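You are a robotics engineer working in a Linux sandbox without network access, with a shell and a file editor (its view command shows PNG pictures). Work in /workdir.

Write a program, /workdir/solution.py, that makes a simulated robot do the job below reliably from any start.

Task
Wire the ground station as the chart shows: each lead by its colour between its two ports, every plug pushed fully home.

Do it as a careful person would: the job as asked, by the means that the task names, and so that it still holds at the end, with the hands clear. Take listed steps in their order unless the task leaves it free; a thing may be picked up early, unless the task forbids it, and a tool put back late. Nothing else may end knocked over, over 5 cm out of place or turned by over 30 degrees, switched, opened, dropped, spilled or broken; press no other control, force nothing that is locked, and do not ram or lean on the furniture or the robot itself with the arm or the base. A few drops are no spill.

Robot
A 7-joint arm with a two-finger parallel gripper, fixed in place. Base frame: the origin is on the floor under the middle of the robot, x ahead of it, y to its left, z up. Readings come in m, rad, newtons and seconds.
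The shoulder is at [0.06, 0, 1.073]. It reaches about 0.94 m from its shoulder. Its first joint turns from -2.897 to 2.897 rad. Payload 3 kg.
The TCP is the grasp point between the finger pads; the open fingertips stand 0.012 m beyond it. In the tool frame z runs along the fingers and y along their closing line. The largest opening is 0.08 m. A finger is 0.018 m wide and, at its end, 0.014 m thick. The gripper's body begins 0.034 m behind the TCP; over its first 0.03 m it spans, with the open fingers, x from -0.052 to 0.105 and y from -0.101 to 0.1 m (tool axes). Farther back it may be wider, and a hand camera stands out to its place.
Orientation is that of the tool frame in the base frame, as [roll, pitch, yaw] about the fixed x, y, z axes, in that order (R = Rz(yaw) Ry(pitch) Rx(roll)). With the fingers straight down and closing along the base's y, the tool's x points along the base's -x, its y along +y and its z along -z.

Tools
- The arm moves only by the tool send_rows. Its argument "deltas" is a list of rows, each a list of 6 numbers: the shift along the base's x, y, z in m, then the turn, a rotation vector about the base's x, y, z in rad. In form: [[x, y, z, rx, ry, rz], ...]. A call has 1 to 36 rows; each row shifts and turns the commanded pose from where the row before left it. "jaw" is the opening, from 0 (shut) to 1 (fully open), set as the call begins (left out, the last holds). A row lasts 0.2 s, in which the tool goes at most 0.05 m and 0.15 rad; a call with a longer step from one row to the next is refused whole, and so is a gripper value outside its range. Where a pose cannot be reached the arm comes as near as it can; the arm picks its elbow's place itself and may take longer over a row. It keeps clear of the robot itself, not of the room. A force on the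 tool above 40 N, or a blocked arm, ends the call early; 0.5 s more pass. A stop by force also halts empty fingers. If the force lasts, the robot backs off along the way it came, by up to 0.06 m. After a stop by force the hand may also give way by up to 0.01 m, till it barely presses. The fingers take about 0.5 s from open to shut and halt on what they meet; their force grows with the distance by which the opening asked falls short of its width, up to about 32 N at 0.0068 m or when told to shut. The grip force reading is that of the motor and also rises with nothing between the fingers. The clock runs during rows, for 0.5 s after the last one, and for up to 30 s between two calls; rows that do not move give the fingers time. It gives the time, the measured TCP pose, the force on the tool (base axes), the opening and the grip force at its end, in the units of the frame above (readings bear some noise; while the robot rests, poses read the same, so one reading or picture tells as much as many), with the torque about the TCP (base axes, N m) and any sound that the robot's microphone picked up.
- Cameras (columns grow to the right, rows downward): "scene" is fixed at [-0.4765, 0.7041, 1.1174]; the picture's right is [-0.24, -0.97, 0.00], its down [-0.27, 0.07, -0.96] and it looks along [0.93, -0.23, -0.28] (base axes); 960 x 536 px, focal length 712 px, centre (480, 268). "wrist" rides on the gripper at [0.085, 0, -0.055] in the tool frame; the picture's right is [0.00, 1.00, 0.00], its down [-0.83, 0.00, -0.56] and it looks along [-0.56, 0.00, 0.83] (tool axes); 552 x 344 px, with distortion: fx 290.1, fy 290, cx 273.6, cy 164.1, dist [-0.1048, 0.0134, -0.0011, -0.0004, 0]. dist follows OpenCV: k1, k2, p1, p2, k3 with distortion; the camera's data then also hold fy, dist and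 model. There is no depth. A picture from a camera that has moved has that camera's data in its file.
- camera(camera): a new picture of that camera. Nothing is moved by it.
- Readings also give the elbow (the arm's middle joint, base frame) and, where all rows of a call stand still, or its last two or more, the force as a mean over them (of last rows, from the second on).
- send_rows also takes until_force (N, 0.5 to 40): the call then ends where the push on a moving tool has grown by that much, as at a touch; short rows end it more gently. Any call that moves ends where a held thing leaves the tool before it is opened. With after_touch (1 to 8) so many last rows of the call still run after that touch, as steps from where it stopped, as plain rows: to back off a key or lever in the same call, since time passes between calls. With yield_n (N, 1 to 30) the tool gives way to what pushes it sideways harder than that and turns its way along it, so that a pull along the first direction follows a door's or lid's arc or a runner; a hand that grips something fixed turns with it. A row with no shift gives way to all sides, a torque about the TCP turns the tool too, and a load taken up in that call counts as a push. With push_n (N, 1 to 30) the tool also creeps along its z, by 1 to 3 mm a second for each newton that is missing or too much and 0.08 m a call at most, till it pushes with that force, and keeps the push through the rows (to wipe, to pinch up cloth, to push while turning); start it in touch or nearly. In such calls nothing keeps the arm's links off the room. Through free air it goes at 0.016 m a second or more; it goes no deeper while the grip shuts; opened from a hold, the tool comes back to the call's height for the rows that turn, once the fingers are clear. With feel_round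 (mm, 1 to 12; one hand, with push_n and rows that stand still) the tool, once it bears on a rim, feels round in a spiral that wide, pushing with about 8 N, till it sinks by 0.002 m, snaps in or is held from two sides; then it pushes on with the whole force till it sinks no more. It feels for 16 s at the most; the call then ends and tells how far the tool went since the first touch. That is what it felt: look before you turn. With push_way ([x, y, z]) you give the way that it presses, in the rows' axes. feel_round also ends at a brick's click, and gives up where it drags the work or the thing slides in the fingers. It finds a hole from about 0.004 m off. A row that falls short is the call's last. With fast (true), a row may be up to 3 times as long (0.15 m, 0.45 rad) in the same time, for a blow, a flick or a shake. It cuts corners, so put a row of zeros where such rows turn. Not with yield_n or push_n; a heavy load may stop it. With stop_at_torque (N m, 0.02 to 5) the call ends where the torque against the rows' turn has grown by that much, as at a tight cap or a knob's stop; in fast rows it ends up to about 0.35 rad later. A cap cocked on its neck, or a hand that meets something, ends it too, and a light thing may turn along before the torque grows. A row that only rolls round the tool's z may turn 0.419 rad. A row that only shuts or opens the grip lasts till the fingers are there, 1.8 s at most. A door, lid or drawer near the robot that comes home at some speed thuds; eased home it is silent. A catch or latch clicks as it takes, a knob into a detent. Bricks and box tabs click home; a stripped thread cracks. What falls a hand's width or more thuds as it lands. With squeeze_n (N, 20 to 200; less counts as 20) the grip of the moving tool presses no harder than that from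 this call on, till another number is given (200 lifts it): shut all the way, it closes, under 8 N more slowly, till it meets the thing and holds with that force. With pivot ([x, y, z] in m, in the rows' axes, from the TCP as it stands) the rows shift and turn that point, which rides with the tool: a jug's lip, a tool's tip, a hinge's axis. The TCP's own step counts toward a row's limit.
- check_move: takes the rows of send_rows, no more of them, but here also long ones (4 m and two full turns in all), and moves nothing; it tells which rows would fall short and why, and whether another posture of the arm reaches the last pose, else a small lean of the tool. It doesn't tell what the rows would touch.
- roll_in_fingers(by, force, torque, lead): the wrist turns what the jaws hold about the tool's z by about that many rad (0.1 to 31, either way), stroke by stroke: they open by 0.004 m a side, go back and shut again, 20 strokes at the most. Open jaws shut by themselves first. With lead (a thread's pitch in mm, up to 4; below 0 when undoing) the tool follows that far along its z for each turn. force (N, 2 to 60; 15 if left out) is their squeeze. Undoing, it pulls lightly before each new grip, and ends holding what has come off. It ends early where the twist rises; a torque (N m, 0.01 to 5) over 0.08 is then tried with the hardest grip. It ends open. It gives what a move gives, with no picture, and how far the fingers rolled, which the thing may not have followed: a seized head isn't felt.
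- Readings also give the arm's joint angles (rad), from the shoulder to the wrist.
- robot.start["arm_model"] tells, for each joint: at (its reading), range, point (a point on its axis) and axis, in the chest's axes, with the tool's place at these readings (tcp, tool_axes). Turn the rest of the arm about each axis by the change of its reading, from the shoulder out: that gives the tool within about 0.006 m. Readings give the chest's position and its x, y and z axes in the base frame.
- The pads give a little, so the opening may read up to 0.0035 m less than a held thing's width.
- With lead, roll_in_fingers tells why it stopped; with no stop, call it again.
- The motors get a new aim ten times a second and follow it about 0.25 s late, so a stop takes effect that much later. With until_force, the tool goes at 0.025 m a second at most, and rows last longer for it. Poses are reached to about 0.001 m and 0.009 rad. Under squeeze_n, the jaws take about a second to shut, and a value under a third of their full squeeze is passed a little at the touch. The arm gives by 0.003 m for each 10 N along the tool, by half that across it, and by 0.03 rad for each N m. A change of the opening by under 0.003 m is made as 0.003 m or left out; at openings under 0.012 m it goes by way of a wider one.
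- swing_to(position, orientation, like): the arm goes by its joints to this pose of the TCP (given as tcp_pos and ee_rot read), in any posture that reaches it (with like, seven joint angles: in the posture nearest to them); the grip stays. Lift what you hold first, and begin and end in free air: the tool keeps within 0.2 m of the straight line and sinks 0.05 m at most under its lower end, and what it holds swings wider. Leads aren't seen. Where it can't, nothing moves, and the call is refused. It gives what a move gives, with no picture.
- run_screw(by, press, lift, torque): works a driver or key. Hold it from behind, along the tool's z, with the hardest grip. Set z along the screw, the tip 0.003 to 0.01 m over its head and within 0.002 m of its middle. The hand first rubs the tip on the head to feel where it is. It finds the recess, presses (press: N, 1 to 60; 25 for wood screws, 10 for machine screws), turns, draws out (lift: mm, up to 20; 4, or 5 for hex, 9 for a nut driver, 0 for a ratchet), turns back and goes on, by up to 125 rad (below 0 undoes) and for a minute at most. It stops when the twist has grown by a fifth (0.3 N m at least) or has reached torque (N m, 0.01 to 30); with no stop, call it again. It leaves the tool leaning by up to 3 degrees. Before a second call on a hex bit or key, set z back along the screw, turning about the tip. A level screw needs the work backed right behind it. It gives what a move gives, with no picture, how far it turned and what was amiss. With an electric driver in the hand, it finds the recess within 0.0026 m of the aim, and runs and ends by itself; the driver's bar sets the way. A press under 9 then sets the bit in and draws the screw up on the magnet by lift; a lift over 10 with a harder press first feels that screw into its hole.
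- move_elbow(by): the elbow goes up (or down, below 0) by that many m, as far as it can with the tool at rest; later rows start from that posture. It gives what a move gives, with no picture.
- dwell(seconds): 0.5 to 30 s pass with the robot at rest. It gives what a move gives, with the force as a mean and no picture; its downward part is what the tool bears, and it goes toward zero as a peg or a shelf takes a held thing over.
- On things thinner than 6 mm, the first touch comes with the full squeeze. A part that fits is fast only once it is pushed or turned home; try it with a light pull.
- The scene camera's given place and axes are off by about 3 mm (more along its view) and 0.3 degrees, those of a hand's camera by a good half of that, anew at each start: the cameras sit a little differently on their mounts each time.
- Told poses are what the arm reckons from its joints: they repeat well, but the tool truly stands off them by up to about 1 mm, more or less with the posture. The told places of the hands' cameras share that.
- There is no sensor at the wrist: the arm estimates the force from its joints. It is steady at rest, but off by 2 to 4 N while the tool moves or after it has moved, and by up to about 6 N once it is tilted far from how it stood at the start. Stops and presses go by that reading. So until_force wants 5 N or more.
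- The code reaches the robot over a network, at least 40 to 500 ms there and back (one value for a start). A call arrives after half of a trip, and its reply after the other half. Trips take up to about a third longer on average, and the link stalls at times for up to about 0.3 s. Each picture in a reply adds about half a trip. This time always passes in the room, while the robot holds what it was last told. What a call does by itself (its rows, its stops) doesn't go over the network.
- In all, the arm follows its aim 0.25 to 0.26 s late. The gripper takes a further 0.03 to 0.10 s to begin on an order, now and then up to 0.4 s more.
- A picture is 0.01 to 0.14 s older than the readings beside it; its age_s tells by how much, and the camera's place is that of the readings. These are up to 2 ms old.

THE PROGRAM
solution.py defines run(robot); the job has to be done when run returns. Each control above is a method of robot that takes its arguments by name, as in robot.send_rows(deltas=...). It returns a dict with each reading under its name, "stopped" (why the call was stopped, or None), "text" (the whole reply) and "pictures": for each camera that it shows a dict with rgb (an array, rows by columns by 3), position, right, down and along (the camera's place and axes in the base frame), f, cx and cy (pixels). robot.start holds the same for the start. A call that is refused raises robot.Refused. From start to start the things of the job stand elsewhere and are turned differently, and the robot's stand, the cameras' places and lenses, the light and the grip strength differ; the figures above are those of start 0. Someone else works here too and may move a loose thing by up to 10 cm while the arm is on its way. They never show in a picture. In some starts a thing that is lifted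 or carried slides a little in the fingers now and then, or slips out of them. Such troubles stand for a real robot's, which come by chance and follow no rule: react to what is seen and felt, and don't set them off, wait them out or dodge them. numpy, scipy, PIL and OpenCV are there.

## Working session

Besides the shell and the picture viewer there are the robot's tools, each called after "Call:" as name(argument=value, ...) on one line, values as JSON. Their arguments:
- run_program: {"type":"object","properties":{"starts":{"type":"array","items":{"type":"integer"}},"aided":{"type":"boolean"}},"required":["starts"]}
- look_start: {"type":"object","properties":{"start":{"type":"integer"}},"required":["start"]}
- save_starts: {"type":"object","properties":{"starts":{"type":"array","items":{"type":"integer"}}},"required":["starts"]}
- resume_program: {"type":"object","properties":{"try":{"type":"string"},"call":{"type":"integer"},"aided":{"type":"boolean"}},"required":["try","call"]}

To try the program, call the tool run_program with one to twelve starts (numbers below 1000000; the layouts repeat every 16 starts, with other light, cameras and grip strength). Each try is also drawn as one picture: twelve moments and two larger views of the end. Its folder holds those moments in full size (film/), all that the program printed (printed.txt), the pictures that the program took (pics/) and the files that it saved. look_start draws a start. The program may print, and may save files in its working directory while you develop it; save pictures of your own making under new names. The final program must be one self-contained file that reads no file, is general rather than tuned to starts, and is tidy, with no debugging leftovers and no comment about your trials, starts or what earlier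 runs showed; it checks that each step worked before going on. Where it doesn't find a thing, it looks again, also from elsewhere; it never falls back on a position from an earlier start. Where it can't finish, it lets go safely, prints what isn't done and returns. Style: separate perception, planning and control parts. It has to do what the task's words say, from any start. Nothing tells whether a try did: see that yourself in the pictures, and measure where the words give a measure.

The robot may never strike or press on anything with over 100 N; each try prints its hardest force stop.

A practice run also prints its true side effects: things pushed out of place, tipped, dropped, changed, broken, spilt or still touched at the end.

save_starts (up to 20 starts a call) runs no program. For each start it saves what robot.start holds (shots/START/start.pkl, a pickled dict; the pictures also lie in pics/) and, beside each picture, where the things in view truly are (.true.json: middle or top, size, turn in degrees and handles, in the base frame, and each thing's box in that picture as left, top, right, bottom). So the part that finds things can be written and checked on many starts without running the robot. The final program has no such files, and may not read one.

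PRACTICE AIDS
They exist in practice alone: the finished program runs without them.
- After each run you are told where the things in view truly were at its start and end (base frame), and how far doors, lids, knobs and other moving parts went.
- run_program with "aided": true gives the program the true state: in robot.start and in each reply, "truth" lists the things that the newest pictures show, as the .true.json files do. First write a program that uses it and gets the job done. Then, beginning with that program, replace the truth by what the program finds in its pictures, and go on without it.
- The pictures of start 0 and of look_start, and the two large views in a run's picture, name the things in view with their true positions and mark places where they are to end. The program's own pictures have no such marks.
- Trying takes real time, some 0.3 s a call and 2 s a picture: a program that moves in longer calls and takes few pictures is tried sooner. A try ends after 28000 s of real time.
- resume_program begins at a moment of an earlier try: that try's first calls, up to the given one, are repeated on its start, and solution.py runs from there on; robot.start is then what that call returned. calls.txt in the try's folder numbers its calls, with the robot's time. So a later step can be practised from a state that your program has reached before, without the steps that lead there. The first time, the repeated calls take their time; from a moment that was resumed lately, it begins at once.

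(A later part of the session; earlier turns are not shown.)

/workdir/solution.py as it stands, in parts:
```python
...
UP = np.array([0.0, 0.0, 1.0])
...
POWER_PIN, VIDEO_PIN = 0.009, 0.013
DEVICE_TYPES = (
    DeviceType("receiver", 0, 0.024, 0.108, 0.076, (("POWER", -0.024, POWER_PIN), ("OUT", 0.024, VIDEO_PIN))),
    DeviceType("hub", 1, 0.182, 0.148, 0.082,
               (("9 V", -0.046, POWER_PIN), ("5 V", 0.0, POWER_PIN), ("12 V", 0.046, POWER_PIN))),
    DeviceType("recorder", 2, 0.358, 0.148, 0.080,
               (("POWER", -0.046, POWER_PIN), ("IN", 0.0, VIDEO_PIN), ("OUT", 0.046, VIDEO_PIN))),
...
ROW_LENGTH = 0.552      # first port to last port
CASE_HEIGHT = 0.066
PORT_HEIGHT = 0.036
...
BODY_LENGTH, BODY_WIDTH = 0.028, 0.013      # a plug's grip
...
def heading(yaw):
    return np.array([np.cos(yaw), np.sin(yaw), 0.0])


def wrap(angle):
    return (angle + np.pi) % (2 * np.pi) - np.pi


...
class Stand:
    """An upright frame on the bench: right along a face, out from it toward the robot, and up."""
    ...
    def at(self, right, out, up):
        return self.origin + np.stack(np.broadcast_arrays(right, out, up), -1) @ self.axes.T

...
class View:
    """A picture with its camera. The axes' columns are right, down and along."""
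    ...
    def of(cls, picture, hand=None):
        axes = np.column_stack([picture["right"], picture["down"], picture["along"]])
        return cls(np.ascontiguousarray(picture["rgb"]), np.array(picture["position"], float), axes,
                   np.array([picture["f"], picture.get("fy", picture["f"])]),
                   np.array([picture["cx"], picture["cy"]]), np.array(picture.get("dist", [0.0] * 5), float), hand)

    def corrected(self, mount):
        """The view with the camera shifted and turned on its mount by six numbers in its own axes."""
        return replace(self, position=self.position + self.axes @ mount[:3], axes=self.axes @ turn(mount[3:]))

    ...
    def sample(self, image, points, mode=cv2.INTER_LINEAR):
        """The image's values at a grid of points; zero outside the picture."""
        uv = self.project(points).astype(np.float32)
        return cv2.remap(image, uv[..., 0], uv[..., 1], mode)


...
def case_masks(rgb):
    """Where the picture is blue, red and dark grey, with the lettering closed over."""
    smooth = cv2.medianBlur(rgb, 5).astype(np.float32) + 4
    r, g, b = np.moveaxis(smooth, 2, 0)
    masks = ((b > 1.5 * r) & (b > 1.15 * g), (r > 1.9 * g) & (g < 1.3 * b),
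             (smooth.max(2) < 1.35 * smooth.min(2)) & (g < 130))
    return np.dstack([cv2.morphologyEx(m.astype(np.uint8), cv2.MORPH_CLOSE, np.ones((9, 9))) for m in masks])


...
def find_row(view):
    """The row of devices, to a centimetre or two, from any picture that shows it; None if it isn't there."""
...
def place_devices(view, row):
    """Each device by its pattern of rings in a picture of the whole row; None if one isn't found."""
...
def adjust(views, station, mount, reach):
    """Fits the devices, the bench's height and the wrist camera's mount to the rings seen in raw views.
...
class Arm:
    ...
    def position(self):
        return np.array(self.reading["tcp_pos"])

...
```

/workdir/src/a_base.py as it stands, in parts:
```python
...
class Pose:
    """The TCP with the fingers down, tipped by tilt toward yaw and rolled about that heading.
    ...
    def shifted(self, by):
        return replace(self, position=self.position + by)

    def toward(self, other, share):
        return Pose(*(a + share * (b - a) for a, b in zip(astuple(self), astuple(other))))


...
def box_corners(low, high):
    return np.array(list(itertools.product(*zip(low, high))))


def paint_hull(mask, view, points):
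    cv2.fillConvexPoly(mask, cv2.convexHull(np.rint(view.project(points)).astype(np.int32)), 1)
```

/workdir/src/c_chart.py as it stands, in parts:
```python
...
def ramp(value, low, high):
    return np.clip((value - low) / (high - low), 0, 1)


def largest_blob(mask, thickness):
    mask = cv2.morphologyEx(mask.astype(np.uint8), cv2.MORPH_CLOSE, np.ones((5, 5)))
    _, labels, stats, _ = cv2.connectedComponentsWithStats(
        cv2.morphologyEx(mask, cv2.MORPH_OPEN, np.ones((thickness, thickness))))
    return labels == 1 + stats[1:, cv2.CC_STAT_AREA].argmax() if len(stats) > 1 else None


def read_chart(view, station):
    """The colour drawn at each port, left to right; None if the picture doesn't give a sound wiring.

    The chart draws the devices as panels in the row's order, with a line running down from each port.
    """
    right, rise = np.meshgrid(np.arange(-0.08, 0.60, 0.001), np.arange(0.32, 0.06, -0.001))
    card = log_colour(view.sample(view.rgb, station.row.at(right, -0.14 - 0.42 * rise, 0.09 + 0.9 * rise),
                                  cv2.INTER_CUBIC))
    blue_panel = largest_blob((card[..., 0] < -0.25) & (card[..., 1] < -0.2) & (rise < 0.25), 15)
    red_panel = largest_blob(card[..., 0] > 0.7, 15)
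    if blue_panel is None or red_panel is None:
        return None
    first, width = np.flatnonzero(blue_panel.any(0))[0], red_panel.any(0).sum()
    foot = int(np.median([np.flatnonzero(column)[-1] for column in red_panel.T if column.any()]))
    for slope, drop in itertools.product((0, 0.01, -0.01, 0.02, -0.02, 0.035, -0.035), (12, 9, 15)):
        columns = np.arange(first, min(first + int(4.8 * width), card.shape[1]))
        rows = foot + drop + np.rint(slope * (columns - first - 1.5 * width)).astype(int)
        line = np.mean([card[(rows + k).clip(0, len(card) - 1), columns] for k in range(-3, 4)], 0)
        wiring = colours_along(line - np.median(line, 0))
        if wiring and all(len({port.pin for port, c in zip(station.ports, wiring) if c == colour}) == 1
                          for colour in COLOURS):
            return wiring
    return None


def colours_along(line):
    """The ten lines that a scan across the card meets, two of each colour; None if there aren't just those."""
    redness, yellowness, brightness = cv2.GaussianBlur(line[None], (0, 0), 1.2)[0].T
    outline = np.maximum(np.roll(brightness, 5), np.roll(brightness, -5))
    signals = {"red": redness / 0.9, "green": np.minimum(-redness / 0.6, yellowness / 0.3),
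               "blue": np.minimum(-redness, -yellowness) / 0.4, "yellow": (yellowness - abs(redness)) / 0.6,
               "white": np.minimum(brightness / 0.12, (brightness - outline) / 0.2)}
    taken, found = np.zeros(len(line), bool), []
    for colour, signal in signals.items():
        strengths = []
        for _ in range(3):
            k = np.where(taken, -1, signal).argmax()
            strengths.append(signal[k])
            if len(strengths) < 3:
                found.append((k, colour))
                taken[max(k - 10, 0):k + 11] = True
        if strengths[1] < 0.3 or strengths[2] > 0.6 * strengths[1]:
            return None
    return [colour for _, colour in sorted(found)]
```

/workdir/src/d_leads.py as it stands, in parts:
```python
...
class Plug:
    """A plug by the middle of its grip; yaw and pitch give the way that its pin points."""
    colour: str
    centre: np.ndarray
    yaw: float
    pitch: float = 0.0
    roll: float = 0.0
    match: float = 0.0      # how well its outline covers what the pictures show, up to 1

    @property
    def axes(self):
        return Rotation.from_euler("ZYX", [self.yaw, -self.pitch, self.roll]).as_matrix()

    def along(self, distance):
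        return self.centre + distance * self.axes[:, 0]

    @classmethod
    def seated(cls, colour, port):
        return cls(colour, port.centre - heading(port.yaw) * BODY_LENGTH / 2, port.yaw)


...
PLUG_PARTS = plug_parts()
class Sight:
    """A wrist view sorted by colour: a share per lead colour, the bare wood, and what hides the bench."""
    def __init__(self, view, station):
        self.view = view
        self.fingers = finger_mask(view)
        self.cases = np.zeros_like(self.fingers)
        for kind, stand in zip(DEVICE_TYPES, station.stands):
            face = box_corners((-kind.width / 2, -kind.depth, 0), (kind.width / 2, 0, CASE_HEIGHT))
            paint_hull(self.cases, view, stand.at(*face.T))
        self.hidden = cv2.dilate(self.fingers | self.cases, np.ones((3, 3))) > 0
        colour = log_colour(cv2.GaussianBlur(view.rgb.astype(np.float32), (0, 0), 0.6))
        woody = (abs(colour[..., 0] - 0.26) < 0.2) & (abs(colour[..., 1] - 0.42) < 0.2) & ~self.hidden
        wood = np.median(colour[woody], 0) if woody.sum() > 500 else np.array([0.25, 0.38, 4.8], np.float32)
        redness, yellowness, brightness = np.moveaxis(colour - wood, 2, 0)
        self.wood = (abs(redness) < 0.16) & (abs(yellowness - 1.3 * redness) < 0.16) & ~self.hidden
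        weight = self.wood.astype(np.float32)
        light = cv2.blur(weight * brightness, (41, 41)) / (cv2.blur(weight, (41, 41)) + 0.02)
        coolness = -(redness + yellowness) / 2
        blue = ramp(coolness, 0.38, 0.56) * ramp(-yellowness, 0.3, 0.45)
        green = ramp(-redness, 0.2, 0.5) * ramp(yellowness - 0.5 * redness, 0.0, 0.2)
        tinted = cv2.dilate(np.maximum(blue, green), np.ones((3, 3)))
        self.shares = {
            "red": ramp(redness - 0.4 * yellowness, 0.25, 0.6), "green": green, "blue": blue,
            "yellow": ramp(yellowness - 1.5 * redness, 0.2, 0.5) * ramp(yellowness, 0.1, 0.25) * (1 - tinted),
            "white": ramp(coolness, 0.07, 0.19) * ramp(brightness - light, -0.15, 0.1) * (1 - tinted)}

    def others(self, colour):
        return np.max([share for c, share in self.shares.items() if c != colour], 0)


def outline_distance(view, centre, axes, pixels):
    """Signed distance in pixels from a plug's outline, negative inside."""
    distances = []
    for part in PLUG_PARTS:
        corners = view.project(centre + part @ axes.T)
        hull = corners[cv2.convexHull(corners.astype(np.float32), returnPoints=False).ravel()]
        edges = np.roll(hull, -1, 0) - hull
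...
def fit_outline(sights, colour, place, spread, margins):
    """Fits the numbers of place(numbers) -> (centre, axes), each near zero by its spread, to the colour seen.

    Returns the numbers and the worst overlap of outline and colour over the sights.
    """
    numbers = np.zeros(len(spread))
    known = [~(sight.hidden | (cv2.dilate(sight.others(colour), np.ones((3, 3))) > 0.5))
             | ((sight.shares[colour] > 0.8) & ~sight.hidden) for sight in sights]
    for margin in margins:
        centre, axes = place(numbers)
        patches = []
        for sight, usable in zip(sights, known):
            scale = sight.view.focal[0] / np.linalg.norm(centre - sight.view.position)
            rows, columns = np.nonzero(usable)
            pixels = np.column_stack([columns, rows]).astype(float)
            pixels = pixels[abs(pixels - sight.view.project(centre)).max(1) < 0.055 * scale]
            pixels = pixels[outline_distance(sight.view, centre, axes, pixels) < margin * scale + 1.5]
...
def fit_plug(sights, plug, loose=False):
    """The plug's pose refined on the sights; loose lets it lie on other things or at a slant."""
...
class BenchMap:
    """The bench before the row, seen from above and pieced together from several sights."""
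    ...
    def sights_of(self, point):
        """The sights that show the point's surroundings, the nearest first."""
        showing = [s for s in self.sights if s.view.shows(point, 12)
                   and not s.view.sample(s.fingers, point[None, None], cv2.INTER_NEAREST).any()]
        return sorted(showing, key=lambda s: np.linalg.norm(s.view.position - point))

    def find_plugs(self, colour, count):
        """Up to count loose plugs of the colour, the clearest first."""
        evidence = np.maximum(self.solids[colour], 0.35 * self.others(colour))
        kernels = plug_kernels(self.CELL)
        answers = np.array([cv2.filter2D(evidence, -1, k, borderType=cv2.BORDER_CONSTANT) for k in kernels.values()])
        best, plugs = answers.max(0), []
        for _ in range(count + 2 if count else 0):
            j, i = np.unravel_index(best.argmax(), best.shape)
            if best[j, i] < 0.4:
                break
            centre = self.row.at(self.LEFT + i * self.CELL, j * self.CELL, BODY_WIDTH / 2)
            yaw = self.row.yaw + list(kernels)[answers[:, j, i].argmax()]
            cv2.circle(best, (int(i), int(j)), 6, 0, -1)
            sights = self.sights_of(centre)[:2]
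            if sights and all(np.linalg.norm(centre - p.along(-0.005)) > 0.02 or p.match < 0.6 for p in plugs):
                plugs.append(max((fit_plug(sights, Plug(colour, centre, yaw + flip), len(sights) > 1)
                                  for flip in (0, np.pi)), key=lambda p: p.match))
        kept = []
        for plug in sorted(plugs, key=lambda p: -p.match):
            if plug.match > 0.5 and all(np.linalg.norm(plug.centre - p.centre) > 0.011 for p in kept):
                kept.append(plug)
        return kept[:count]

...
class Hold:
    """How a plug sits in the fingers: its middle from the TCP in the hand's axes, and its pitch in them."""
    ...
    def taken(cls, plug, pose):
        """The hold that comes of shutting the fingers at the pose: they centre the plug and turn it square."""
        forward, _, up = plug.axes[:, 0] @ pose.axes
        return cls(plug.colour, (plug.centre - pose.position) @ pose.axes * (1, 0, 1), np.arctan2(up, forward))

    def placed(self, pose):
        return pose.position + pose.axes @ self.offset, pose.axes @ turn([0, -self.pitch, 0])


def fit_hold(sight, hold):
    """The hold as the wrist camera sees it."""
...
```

```bash
cd /workdir; python3 - <<'E'
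s=open('src/c_chart.py').read()
s=s.replace("cv2.MORPH_CLOSE, np.ones((5, 5)))","cv2.MORPH_CLOSE, np.ones((9, 9)))").replace("card[..., 0] > 0.7, 15","card[..., 0] > 0.45, 15")
s=s.replace("np.arange(0.32, 0.06, -0.001)","np.arange(0.28, 0.06, -0.001)").replace("(card[..., 0] < -0.25) & (card[..., 1] < -0.2) & (rise < 0.25), 15","card[..., 0] + card[..., 1] < -0.45, 15")
s=s.replace("int(4.8 * width)","int(4.3 * width)").replace("(brightness - outline) / 0.2)","(brightness - outline) / 0.15)")
open('src/c_chart.py','w').write(s)
s=open('src/d_leads.py').read()
s=s.replace('''        self.cases = np.zeros_like(self.fingers)
        for kind, stand in zip(DEVICE_TYPES, station.stands):
            face = box_corners((-kind.width / 2, -kind.depth, 0), (kind.width / 2, 0, CASE_HEIGHT))
            paint_hull(self.cases, view, stand.at(*face.T))
        self.hidden = cv2.dilate(self.fingers | self.cases, np.ones((3, 3))) > 0
''','''        cases = [np.zeros_like(self.fingers) for _ in DEVICE_TYPES]
        for mask, kind, stand in zip(cases, DEVICE_TYPES, station.stands):
            corners = box_corners((-kind.width / 2, -kind.depth, 0), (kind.width / 2, 0, CASE_HEIGHT))
            paint_hull(mask, view, stand.at(*corners.T))
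        receiver, hub, every_case = (cv2.dilate(m, np.ones((3, 3))) > 0 for m in (*cases[:2], np.max(cases, 0)))
        self.cases = every_case
        self.hidden = every_case | (self.fingers > 0)
        self.lookalikes = {"blue": receiver, "red": hub, "white": every_case}
''')
s=s.replace('''if c != colour], 0)


def outline_distance''','''if c != colour], 0)

    def telling(self, colour):
        """Where the picture tells whether the colour's lead is there: not behind fingers, leads or its like."""
        covered = (cv2.dilate(self.others(colour) * ~self.cases, np.ones((3, 3))) > 0.5) & (self.shares[colour] < 0.8)
        return ~(covered | (self.fingers > 0) | self.lookalikes.get(colour, False))


def outline_distance''')
s=s.replace('''    known = [~(sight.hidden | (cv2.dilate(sight.others(colour), np.ones((3, 3))) > 0.5))
             | ((sight.shares[colour] > 0.8) & ~sight.hidden) for sight in sights]
''','''    known = [sight.telling(colour) for sight in sights]
''')
s=s.replace('''    def find_plugs(self''','''    def clutter_round(self, plug):
        """A function that tells for points how much of any lead lies there, the plug itself left out."""
        sight = (self.sights_of(plug.centre) or self.sights)[0]
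        own = np.zeros_like(sight.fingers)
        for part in PLUG_PARTS:
            paint_hull(own, sight.view, plug.centre + part @ plug.axes.T)
        paint_hull(own, sight.view, [plug.along(0), plug.along(BODY_LENGTH / 2 + VIDEO_PIN)])
        own = cv2.dilate(own, np.ones((5, 5))) > 0
        others = np.max([s * ~own if c in (plug.colour, "white") else s for c, s in sight.shares.items()], 0)
        others = (ramp(others, 0.35, 0.7) * ~sight.hidden).astype(np.float32)
        return lambda points: sight.view.sample(others, points[None])[0]

    def find_plugs(self''')
open('src/d_leads.py','w').write(s)
E
cat > src/e_plan.py <<'E'

# ======================================================================================
# Planning
# ======================================================================================

SHOULDER = np.array([0.06, 0.0, 1.073])
WRIST_REACH = 0.710         # shoulder to wrist with the elbow all but straight
FINGER_TIP, FINGER_HALF_WIDTH, FINGER_THICKNESS = 0.012, 0.009, 0.014
GRIP_OPENING = 0.023
USUAL_TILT = 0.2
CARRY_HEIGHT = 0.075


def lattice(low, high, step):
    axes = [np.linspace(a, b, max(1, int(np.ceil((b - a) / step)) + 1)) for a, b in zip(low, high)]
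    return np.stack(np.meshgrid(*axes), -1).reshape(-1, 3)


HAND_POINTS = np.vstack([
    lattice((-0.024, -0.102, 0.035), (0.024, 0.102, 0.035), 0.008),     # the body's underside
    lattice((-0.032, -0.102, 0.060), (0.032, 0.102, 0.100), 0.020),     # the body
    lattice((0.030, -0.018, 0.039), (0.053, 0.018, 0.090), 0.012),      # the box on its front
    lattice((-0.106, -0.018, 0.034), (-0.040, 0.018, 0.090), 0.012),    # the camera
    lattice((-0.055, -0.055, 0.120), (0.055, 0.055, 0.240), 0.030)])    # the wrist


def finger_points(opening):
    tip = lattice((-FINGER_HALF_WIDTH, 0, -FINGER_TIP), (FINGER_HALF_WIDTH, FINGER_THICKNESS, 0.008), 0.007)
    root = lattice((-0.010, 0.012, 0.022), (0.010, 0.030, 0.022), 0.007)
    finger = np.vstack([tip, root]) + (0, opening / 2, 0)
    return np.vstack([finger, finger * (1, -1, 1)])


def within_reach(pose):
    """Whether the arm reaches the pose, with the wrist's last joint short of its stops."""
    up = pose.axes[:, 2]
    to_shoulder = SHOULDER - pose.position - 0.207 * up
    rise = to_shoulder @ up
    bearing = np.arctan2(pose.position[1], pose.position[0] - SHOULDER[0])
    return (np.hypot(np.linalg.norm(to_shoulder - rise * up) - 0.088, rise) < WRIST_REACH
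            and -1.7 < pose.yaw - bearing < 3.3)


class Room:
    """What the hand has to keep off: the devices with screen and aerials, the chart, and the plugs that are in."""

    def __init__(self, station, seated):
        self.station, self.row = station, station.row
        self.boxes, numbers = [], itertools.count()
        for kind, stand in zip(DEVICE_TYPES, station.stands):
            boxes = [((-kind.width / 2, -kind.depth, -0.1), (kind.width / 2, 0, CASE_HEIGHT))]
            boxes += {"monitor": [((-0.066, -0.075, 0), (0.066, -0.034, 0.150))],
                      "receiver": [((-0.066, -0.072, 0), (0.066, -0.044, 0.152))],
                      "hub": [((-0.25, -0.40, 0), (0.35, -0.120, 0.360))]}.get(kind.name, [])
            boxes += [((offset - 0.007, 0, PORT_HEIGHT - 0.007), (offset + 0.007, 0.039, PORT_HEIGHT + 0.007))
                      for _, offset, _ in kind.ports if next(numbers) in seated]
            self.boxes.append((stand, np.array(boxes)))

    def clearance(self, points):
        gaps = []
        for stand, boxes in self.boxes:
            local = stand.local(points)[:, None]
            beyond = np.maximum(np.maximum(boxes[:, 0] - local, local - boxes[:, 1]), 0)
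            gaps.append(np.sqrt((beyond ** 2).sum(2).min()))
        return min(gaps)

    def admits(self, pose, opening, margin=0.003):
        body = pose.position + HAND_POINTS @ pose.axes.T
        fingers = pose.position + finger_points(opening) @ pose.axes.T
        return (within_reach(pose) and body[:, 2].min() > self.station.bench_z + 0.014
                and self.clearance(np.vstack([body, fingers])) > margin)

    def admits_descent(self, pose, opening):
        return all(self.admits(pose.shifted(rise * UP), opening) for rise in (0, 0.03, 0.06))


def tip_drop(pose, opening):
    """How far below the TCP the lowest corner of the fingertips lies."""
    half = opening / 2 + FINGER_THICKNESS
    return -(box_corners((-FINGER_HALF_WIDTH, -half, -FINGER_TIP), (FINGER_HALF_WIDTH, half, 0)) @ pose.axes[2]).min()


def wrist_yaws(yaw, row):
    """The heading as the wrist can reach it, going round one way or the other."""
    turned = row.yaw + wrap(yaw - row.yaw)
    return turned, turned + 2 * np.pi


def seat_pose(room, hold, port):
    """The pose in which the held plug is home in the port; None if the hand can't be there."""
    for roll in (0.0, 0.12, -0.12, 0.24, -0.24):
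        pose = Pose(np.zeros(3), wrist_yaws(port.yaw, room.row)[0], -hold.pitch, roll)
        pose = pose.shifted(Plug.seated(hold.colour, port).centre - pose.axes @ hold.offset)
        if room.admits(pose, GRIP_OPENING, 0.0015):
            return pose
    return None


@dataclass(frozen=True)
class Grasp:
    pose: Pose
    opening: float
    cost: float


def finger_tracks(pose, inner, opening, z):
    """Points at height z that the fingertips come down on or sweep over as they shut to inner."""
    side = lattice((-0.011, inner, 0), (0.011, opening / 2 + FINGER_THICKNESS, 0), 0.002)
    flat = replace(pose, tilt=0.0, roll=0.0)
    tips = pose.position - FINGER_TIP * pose.axes[:, 2]
    return np.append(tips[:2], z) + np.vstack([side, side * (1, -1, 1)]) @ flat.axes.T


def plan_grasp(room, plug, clutter, port=None):
    """The best grasp on a plug's grip: one that can go on into the port or, without a port, any that moves it."""
    bench_z, options = room.station.bench_z, []
    tilts = (USUAL_TILT, 0.15, 0.28, 0.36) if port else (USUAL_TILT, 0.32, 0.05, -0.15, -0.35)
    for flip, skew, tilt, roll, back, rise in itertools.product(
            (0,) if port else (0, np.pi), (0, 0.15, -0.15, 0.3, -0.3), tilts, (0, 0.12, -0.12),
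            (0.002, 0.005, 0.008) if port else (0.002, 0.007, -0.004, -0.008), (0.0015, 0.005)):
        cost = (3 * abs(skew) + 2 * abs(tilt - USUAL_TILT) + 5 * abs(roll) + 60 * abs(back - 0.002)
                + 100 * (rise - 0.0015) + 0.3 * flip)
        options.append((cost, flip, skew, tilt, roll, back, rise))
    over_plug = clutter(np.array([plug.along(x) + 0.006 * UP for x in np.arange(-0.024, 0.026, 0.002)])).sum()
    best = None
    for cost, flip, skew, tilt, roll, back, rise in sorted(options):
        cost += 0.5 * over_plug
        if best and cost >= best.cost:
            break
        opening = GRIP_OPENING + 0.02 * abs(skew)
        for yaw in wrist_yaws(plug.yaw + flip + skew, room.row):
            pose = Pose(plug.along(-back), yaw, tilt + np.clip(plug.pitch * np.cos(flip), -0.4, 0.15), roll)
            floor = max(bench_z + rise, plug.centre[2] - BODY_WIDTH / 2)
            pose = pose.shifted((floor + tip_drop(pose, opening) - pose.position[2]) / pose.axes[2, 2]
                                * (UP + roll * np.cross(heading(yaw), UP)))
            if not within_reach(pose):
                continue
            in_way = clutter(finger_tracks(pose, 0.008, opening, bench_z + 0.004)).mean()
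            total = cost + in_way * (20 if rise > 0.004 else 40)
            if ((not best or total < best.cost) and room.admits_descent(pose, opening)
                    and (not port or seat_pose(room, Hold.taken(plug, pose), port))):
                best = Grasp(pose, opening, total)
    return best

E
cat > src/f_arm.py <<'E'

# ======================================================================================
# Control: the arm
# ======================================================================================

STILL = np.zeros(6)
FULL_OPENING = 0.08


class Arm:
    """The robot's controls, with the commanded pose kept track of and the wrist camera's mount applied."""

    def __init__(self, robot):
        self.robot = robot
        self.reading = robot.start
        self.aim = Pose.of(self.reading, 0.0)
        self.mount = np.zeros(6)
        self.sounds = ""

    @property
    def pose(self):
        return Pose.of(self.reading, self.aim.yaw)

    @property
    def opening(self):
        return self.reading["gripper_width"]

    @property
    def force(self):
        return np.array(self.reading.get("mean force", self.reading["contact_force"]))

    def send(self, rows, end, **options):
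        """Sends rows that lead to the pose end; says whether they all ran. After a stop the aim is the tool's pose."""
        self.reading = self.robot.send_rows(deltas=[[float(v) for v in row] for row in rows], **options)
        self.sounds += str(self.reading.get("heard") or "")
        self.aim = end
        if self.reading["stopped"]:
            self.aim = self.pose
        LOG(' send',len(rows),options,'t',self.reading['time_s'],'err',((self.pose.position-end.position)*1e3).round(1),'F',self.force.round(1),'w',self.opening,self.reading.get('heard') or '',(self.reading['stopped'] or '')[:60])  #DBG
        return not self.reading["stopped"]

    def move(self, *poses, step=0.04, **options):
        """Goes through the poses in straight lines; says whether it got there without a stop."""
        path = [self.aim]
        for pose in poses:
            last = path[-1]
            swing = abs(pose.yaw - last.yaw) + np.hypot(pose.tilt - last.tilt, pose.roll - last.roll)
            count = int(np.ceil(max(np.linalg.norm(pose.position - last.position) / step, swing / 0.14, 1)))
            path += [last.toward(pose, (k + 1) / count) for k in range(count)]
        rows = [np.append(b.position - a.position, Rotation.from_matrix(b.axes @ a.axes.T).as_rotvec())
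                for a, b in zip(path, path[1:])]
        for k in range(0, len(rows), 36):
            if not self.send(rows[k:k + 36], path[min(k + 36, len(rows))], **options):
                return False
        return True

    def settle(self, position, tolerance, free_way=np.zeros(3)):
        """Takes out what the arm falls short of a position by, leaving aside any error along free_way."""
        for _ in range(4):
            error = position - self.pose.position
            error -= (error @ free_way) * free_way
            if np.linalg.norm(error) < tolerance or np.linalg.norm(error) > 0.006:
                break
            self.move(self.aim.shifted(0.8 * error))

    def set_opening(self, opening):
        self.send([STILL], self.aim, jaw=opening / FULL_OPENING)

    def press(self, way, force, rows=3, **options):
        """Creeps along a way till the tool pushes with the force."""
        self.send([STILL] * rows, self.aim, push_n=force, push_way=[float(v) for v in way], **options)

    def raw_look(self):
        reply = self.robot.camera(camera="wrist")
        TRUTH[:] = reply.get('truth') or []; PICS.append(dict(reply['pictures']['wrist'],rgb=None,hand=(astuple(self.pose),self.opening))); LOG('  pic',len(PICS)-1)  #DBG
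        return View.of(reply["pictures"]["wrist"], (self.pose, self.opening))

    def look(self):
        return self.raw_look().corrected(self.mount)

E
cat > src/g_job.py <<'E'

# ======================================================================================
# Control: the job
# ======================================================================================

class GiveUp(Exception):
    """The job can't go on; the text says why."""


CALIBRATION_VIEWS = (   # right, out and up from the first port's foot; turn from the row's heading; tilt
    (0.10, 0.12, 0.13, 0.6, 0.5), (0.024, 0.08, 0.09, 0.0, 0.2), (0.12, 0.08, 0.16, -0.5, -0.1),
    (0.182, 0.08, 0.09, 0.0, 0.2), (0.358, 0.08, 0.09, 0.0, 0.2), (0.43, 0.08, 0.16, 0.6, -0.1),
    (0.528, 0.08, 0.09, 0.0, 0.2), (0.42, 0.12, 0.13, -0.45, 0.5))
SURVEY_VIEWS = ((0.02, 0.17, 0.22, 0.0, -0.3), (0.28, 0.17, 0.22, 0.0, -0.3), (0.54, 0.17, 0.22, 0.0, -0.3))
SNAG_FORCE = 10


def row_pose(row, right, out, up, yaw, tilt):
    return Pose(row.at(right, out, up), row.yaw + yaw, tilt)


class Job:
    def __init__(self, robot):
        self.arm = Arm(robot)
        self.station = None
        self.wiring = None      # the colour that belongs in each port
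        self.seated = set()     # the numbers of the ports that have their plug

    @property
    def room(self):
        return Room(self.station, self.seated)

    def sight(self):
        return Sight(self.arm.look(), self.station)

    def height_of(self, pose):
        return pose.position[2] - self.station.bench_z

    def at_height(self, pose, height):
        return pose.shifted((height - self.height_of(pose)) * UP)

    # ----- finding the station

    def measure_station(self):
        arm = self.arm
        row = find_row(View.of(arm.robot.start["pictures"]["scene"]))
        arm.move(row_pose(row, ROW_LENGTH / 2, 0.2, 0.25, 0, 0.35), jaw=1)
        views = [arm.raw_look()]
        station = place_devices(views[0], row)
        for place in CALIBRATION_VIEWS:
            arm.move(row_pose(station.row, *place))
            views.append(arm.raw_look())
        for reach in (0.008, 0.003):
            station, arm.mount, counts = adjust(views, station, arm.mount, reach)
        LOG('station',(arm.mount*1e3).round(1),round(station.bench_z,4),counts); STATE.update(mount=arm.mount,stands=[(s.origin,s.yaw) for s in station.stands])  #DBG
        self.station = station

    def read_wiring(self):
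        for right, out, up, tilt in ((0.24, 0.09, 0.33, 0.7), (0.18, 0.12, 0.35, 0.65), (0.30, 0.16, 0.36, 0.7)):
            self.arm.move(row_pose(self.station.row, right, out, up, 0, tilt))
            self.wiring = read_chart(self.arm.look(), self.station)
            LOG('chart',self.wiring)  #DBG
            if self.wiring:
                return
        raise GiveUp("the chart could not be read")

    def survey(self, places=SURVEY_VIEWS):
        arm, row, sights = self.arm, self.station.row, []
        if row.local(arm.aim.position)[0] > ROW_LENGTH / 2:
            places = places[::-1]
        for place in places:
            arm.move(self.at_height(arm.aim, max(self.height_of(arm.aim), 0.16)), row_pose(row, *place), step=0.05, jaw=1)
            sights.append(self.sight())
        return BenchMap(sights, self.station)

    # ----- handling a plug

    def pick(self, bench, plug, grasp, port):
        """Takes the plug after a closer look; returns the hold, or None with the hand empty and raised."""
        arm = self.arm
        arm.move(self.at_height(grasp.pose, 0.16), grasp.pose.shifted(0.055 * UP), jaw=0.7)
        closer = fit_plug([self.sight()] + bench.sights_of(plug.centre)[:2], plug, loose=True)
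        LOG(' closer',((closer.centre-plug.centre)*1e3).round(1),round(closer.match,2),VERSUS(closer.colour,closer.centre,closer.axes))  #DBG
        if closer.match < 0.55:
            return None
        grasp = plan_grasp(self.room, closer, bench.clutter_round(closer), port)
        if not grasp:
            return None
        LOG(' grasp',round(grasp.cost,2),np.round([wrap(grasp.pose.yaw-closer.yaw),grasp.pose.tilt,grasp.pose.roll],2),round(self.height_of(grasp.pose),4))  #DBG
        above = grasp.pose.shifted(0.018 * UP)
        arm.move(grasp.pose.shifted(0.04 * UP), above, step=0.02, jaw=grasp.opening / FULL_OPENING)
        arm.settle(above.position, 0.0012)
        if not arm.move(arm.aim.shifted(-0.018 * UP), until_force=7):
            arm.move(arm.aim.shifted(0.001 * UP))
        hold = Hold.taken(closer, arm.pose)
        arm.set_opening(0)
        if abs(arm.opening - 0.0122) > 0.002:
            arm.set_opening(grasp.opening + 0.004)
            return None
        return hold

    def carry(self, *poses):
        return self.arm.move(*poses, until_force=SNAG_FORCE)

    def plug_in(self, hold, port):
        arm, ahead = self.arm, heading(port.yaw)
        home = seat_pose(self.room, hold, port)
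        check = replace(self.at_height(home, CARRY_HEIGHT - 0.01).shifted(-0.09 * ahead), tilt=-0.1, roll=0.0)
        lifted = self.at_height(arm.aim, CARRY_HEIGHT)
        if not self.carry(lifted, check):
            LOG(' snag')  #DBG
            return False
        seen = fit_hold(self.sight(), hold)
        LOG(' hold',(hold.offset*1e3).round(1),np.degrees(hold.pitch).round(1),'seen',(seen.offset*1e3).round(1),np.degrees(seen.pitch).round(1),round(seen.match,2),'assumed',VERSUS(hold.colour,*hold.placed(arm.pose)),'seen',VERSUS(hold.colour,*seen.placed(arm.pose)))  #DBG
        if arm.opening < 0.009:
            return False
        home = seat_pose(self.room, hold, port)
        ready = home.shifted(-(port.pin + 0.005) * ahead)
        self.carry(ready.shifted(0.012 * UP - 0.015 * ahead), ready)
        arm.settle(ready.position, 0.0004, ahead)

        def gap():
            LOG('  at',(Stand(home.position,port.yaw).local(arm.pose.position)*1e3).round(1),(arm.force@Stand(home.position,port.yaw).axes).round(1))  #DBG
            return (home.position - arm.pose.position) @ ahead

        gap()  #DBG
        arm.sounds = ""
        arm.move(arm.aim.shifted((port.pin + 0.009) * ahead), until_force=7)
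        if gap() > port.pin - 0.003:
            arm.press(ahead, 20, feel_round=4)
        else:
            arm.press(ahead, 20, rows=6)
        done = gap() < 0.002
        LOG(' done',done,arm.sounds)  #DBG
        if not done:
            arm.move(ready)
            return False
        arm.move(replace(arm.aim, position=arm.pose.position))
        arm.set_opening(GRIP_OPENING)
        arm.move(arm.aim.shifted(0.04 * UP - 0.01 * ahead), step=0.02)
        return True

    def lay_down(self):
        arm = self.arm
        self.carry(self.at_height(arm.aim, 0.02).shifted(-0.03 * self.station.row.ahead))
        arm.set_opening(GRIP_OPENING)

    def wire(self):
        ports = self.station.ports
        for colour in ORDER:
            for attempt in range(4):
                free = [n for n, c in enumerate(self.wiring) if c == colour and n not in self.seated]
                if not free:
                    break
                bench = self.survey()
                plugs = bench.find_plugs(colour, len(free))
                LOG('==',colour,free,[SHOW(self.station,p) for p in plugs]); MAPS.append(bench)  #DBG
                if len(plugs) < len(free):
                    continue
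                options = [(np.linalg.norm(p.centre - ports[n].centre), n, k) for k, p in enumerate(plugs) for n in free]
                _, n, k = min(options)
                if MODE == 'keep' and len(free) == 2:
                    n = free[1 - free.index(n)]
                plug = plugs[k]
                grasp = plan_grasp(self.room, plug, bench.clutter_round(plug), ports[n])
                if not grasp:
                    LOG('no grasp'); break
                hold = self.pick(bench, plug, grasp, ports[n])
                if hold and self.plug_in(hold, ports[n]):
                    self.seated.add(n)
                elif hold:
                    self.lay_down()
        MAPS.append(self.survey())  #DBG


def run(robot):
    job = Job(robot)
    STATE['job'] = job  #DBG
    job.measure_station()
    job.read_wiring()
    job.wire()
E
cat > dev/debug.py <<'E'

import pickle, traceback
TRUTH, PICS, MAPS, STATE, LINES = [], [], [], {}, []
def LOG(*a):
    LINES.append(' '.join(str(x) for x in a))
def SHOW(st,p):
    l=st.row.local(p.centre)*1e3
    return f"({l[0]:.0f},{l[1]:.0f},{l[2]:.0f} y{np.degrees(wrap(p.yaw-st.row.yaw)):.0f} p{np.degrees(p.pitch):.0f} r{np.degrees(p.roll):.0f} m{p.match:.2f})"
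def VERSUS(colour,centre,axes):
    T=[t for t in TRUTH if t['name']==colour+' plug']
    if not T: return ''
    mid=centre+axes[:,0]*(0.001 if colour in('white','yellow') else -0.001)
    t=min(T,key=lambda t:np.linalg.norm(t['centre']-mid)); yaw=np.arctan2(axes[1,0],axes[0,0])
    e=Stand(np.array(t['centre']),yaw).local(mid)*1e3
    return f"[err r{e[0]:.1f} o{e[1]:.1f} u{e[2]:.1f} yaw{np.degrees(wrap(yaw-np.radians(t['yaw']+90))):.0f} pitch{np.degrees(np.arcsin(axes[2,0])):.1f} true tilt{t['tilt']}]"
_run=run
def run(robot):
    try:
        _run(robot)
    except Exception:
        LOG(traceback.format_exc()); print(traceback.format_exc()[-500:])
    job=STATE.pop('job')
    print('seated',len(job.seated),'t',job.arm.reading['time_s'],'surveys',len(MAPS))
    open('log.txt','w').write('\n'.join(LINES)+'\n')
    pickle.dump(dict(STATE,pics=PICS),open('state.pkl','wb'))
    ims=[]
    for M in MAPS:
        right,out=np.meshgrid(np.arange(-0.2,0.7,0.0015),np.arange(-0.02,0.40,0.0015)); P=M.row.at(right,out,0.003)
        im=np.zeros(P.shape,np.uint8); near=np.full(right.shape,9.)
        for s in M.sights:
            d=np.linalg.norm(P-s.view.position,axis=2); use=(s.view.sample((1-s.fingers).astype(np.float32),P)>0.99)&(d<near)
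            im[use]=s.view.sample(s.view.rgb,P)[use]; near[use]=d[use]
        cv2.putText(im,str(len(ims)),(5,20),0,0.7,(255,0,255),2); ims.append(im)
    if ims:
        ims+=[0*ims[0]]*(-len(ims)%3)
        cv2.imwrite('maps.png',np.vstack([np.hstack(ims[k:k+3]) for k in range(0,len(ims),3)])[...,::-1])
E
cat > build.sh <<'E'
#!/bin/bash
cd /workdir
if [ "$1" = final ]; then cat src/*.py | grep -v '#DBG' > solution.py; else cat src/*.py dev/debug.py > solution.py; echo "$2" >> solution.py; fi
python3 -c "import ast;ast.parse(open('solution.py').read())"
E
chmod +x build.sh; ./build.sh dev "ORDER=['green','blue','white','yellow','red']; MODE='near'"; python3 dev/t5.py | grep "^\["
```

```text
['green', 'yellow', 'green', 'blue', 'red', 'blue', 'yellow', 'white', 'red', 'white']
['green', 'yellow', 'green', 'blue', 'red', 'blue', 'yellow', 'white', 'red', 'white']
```

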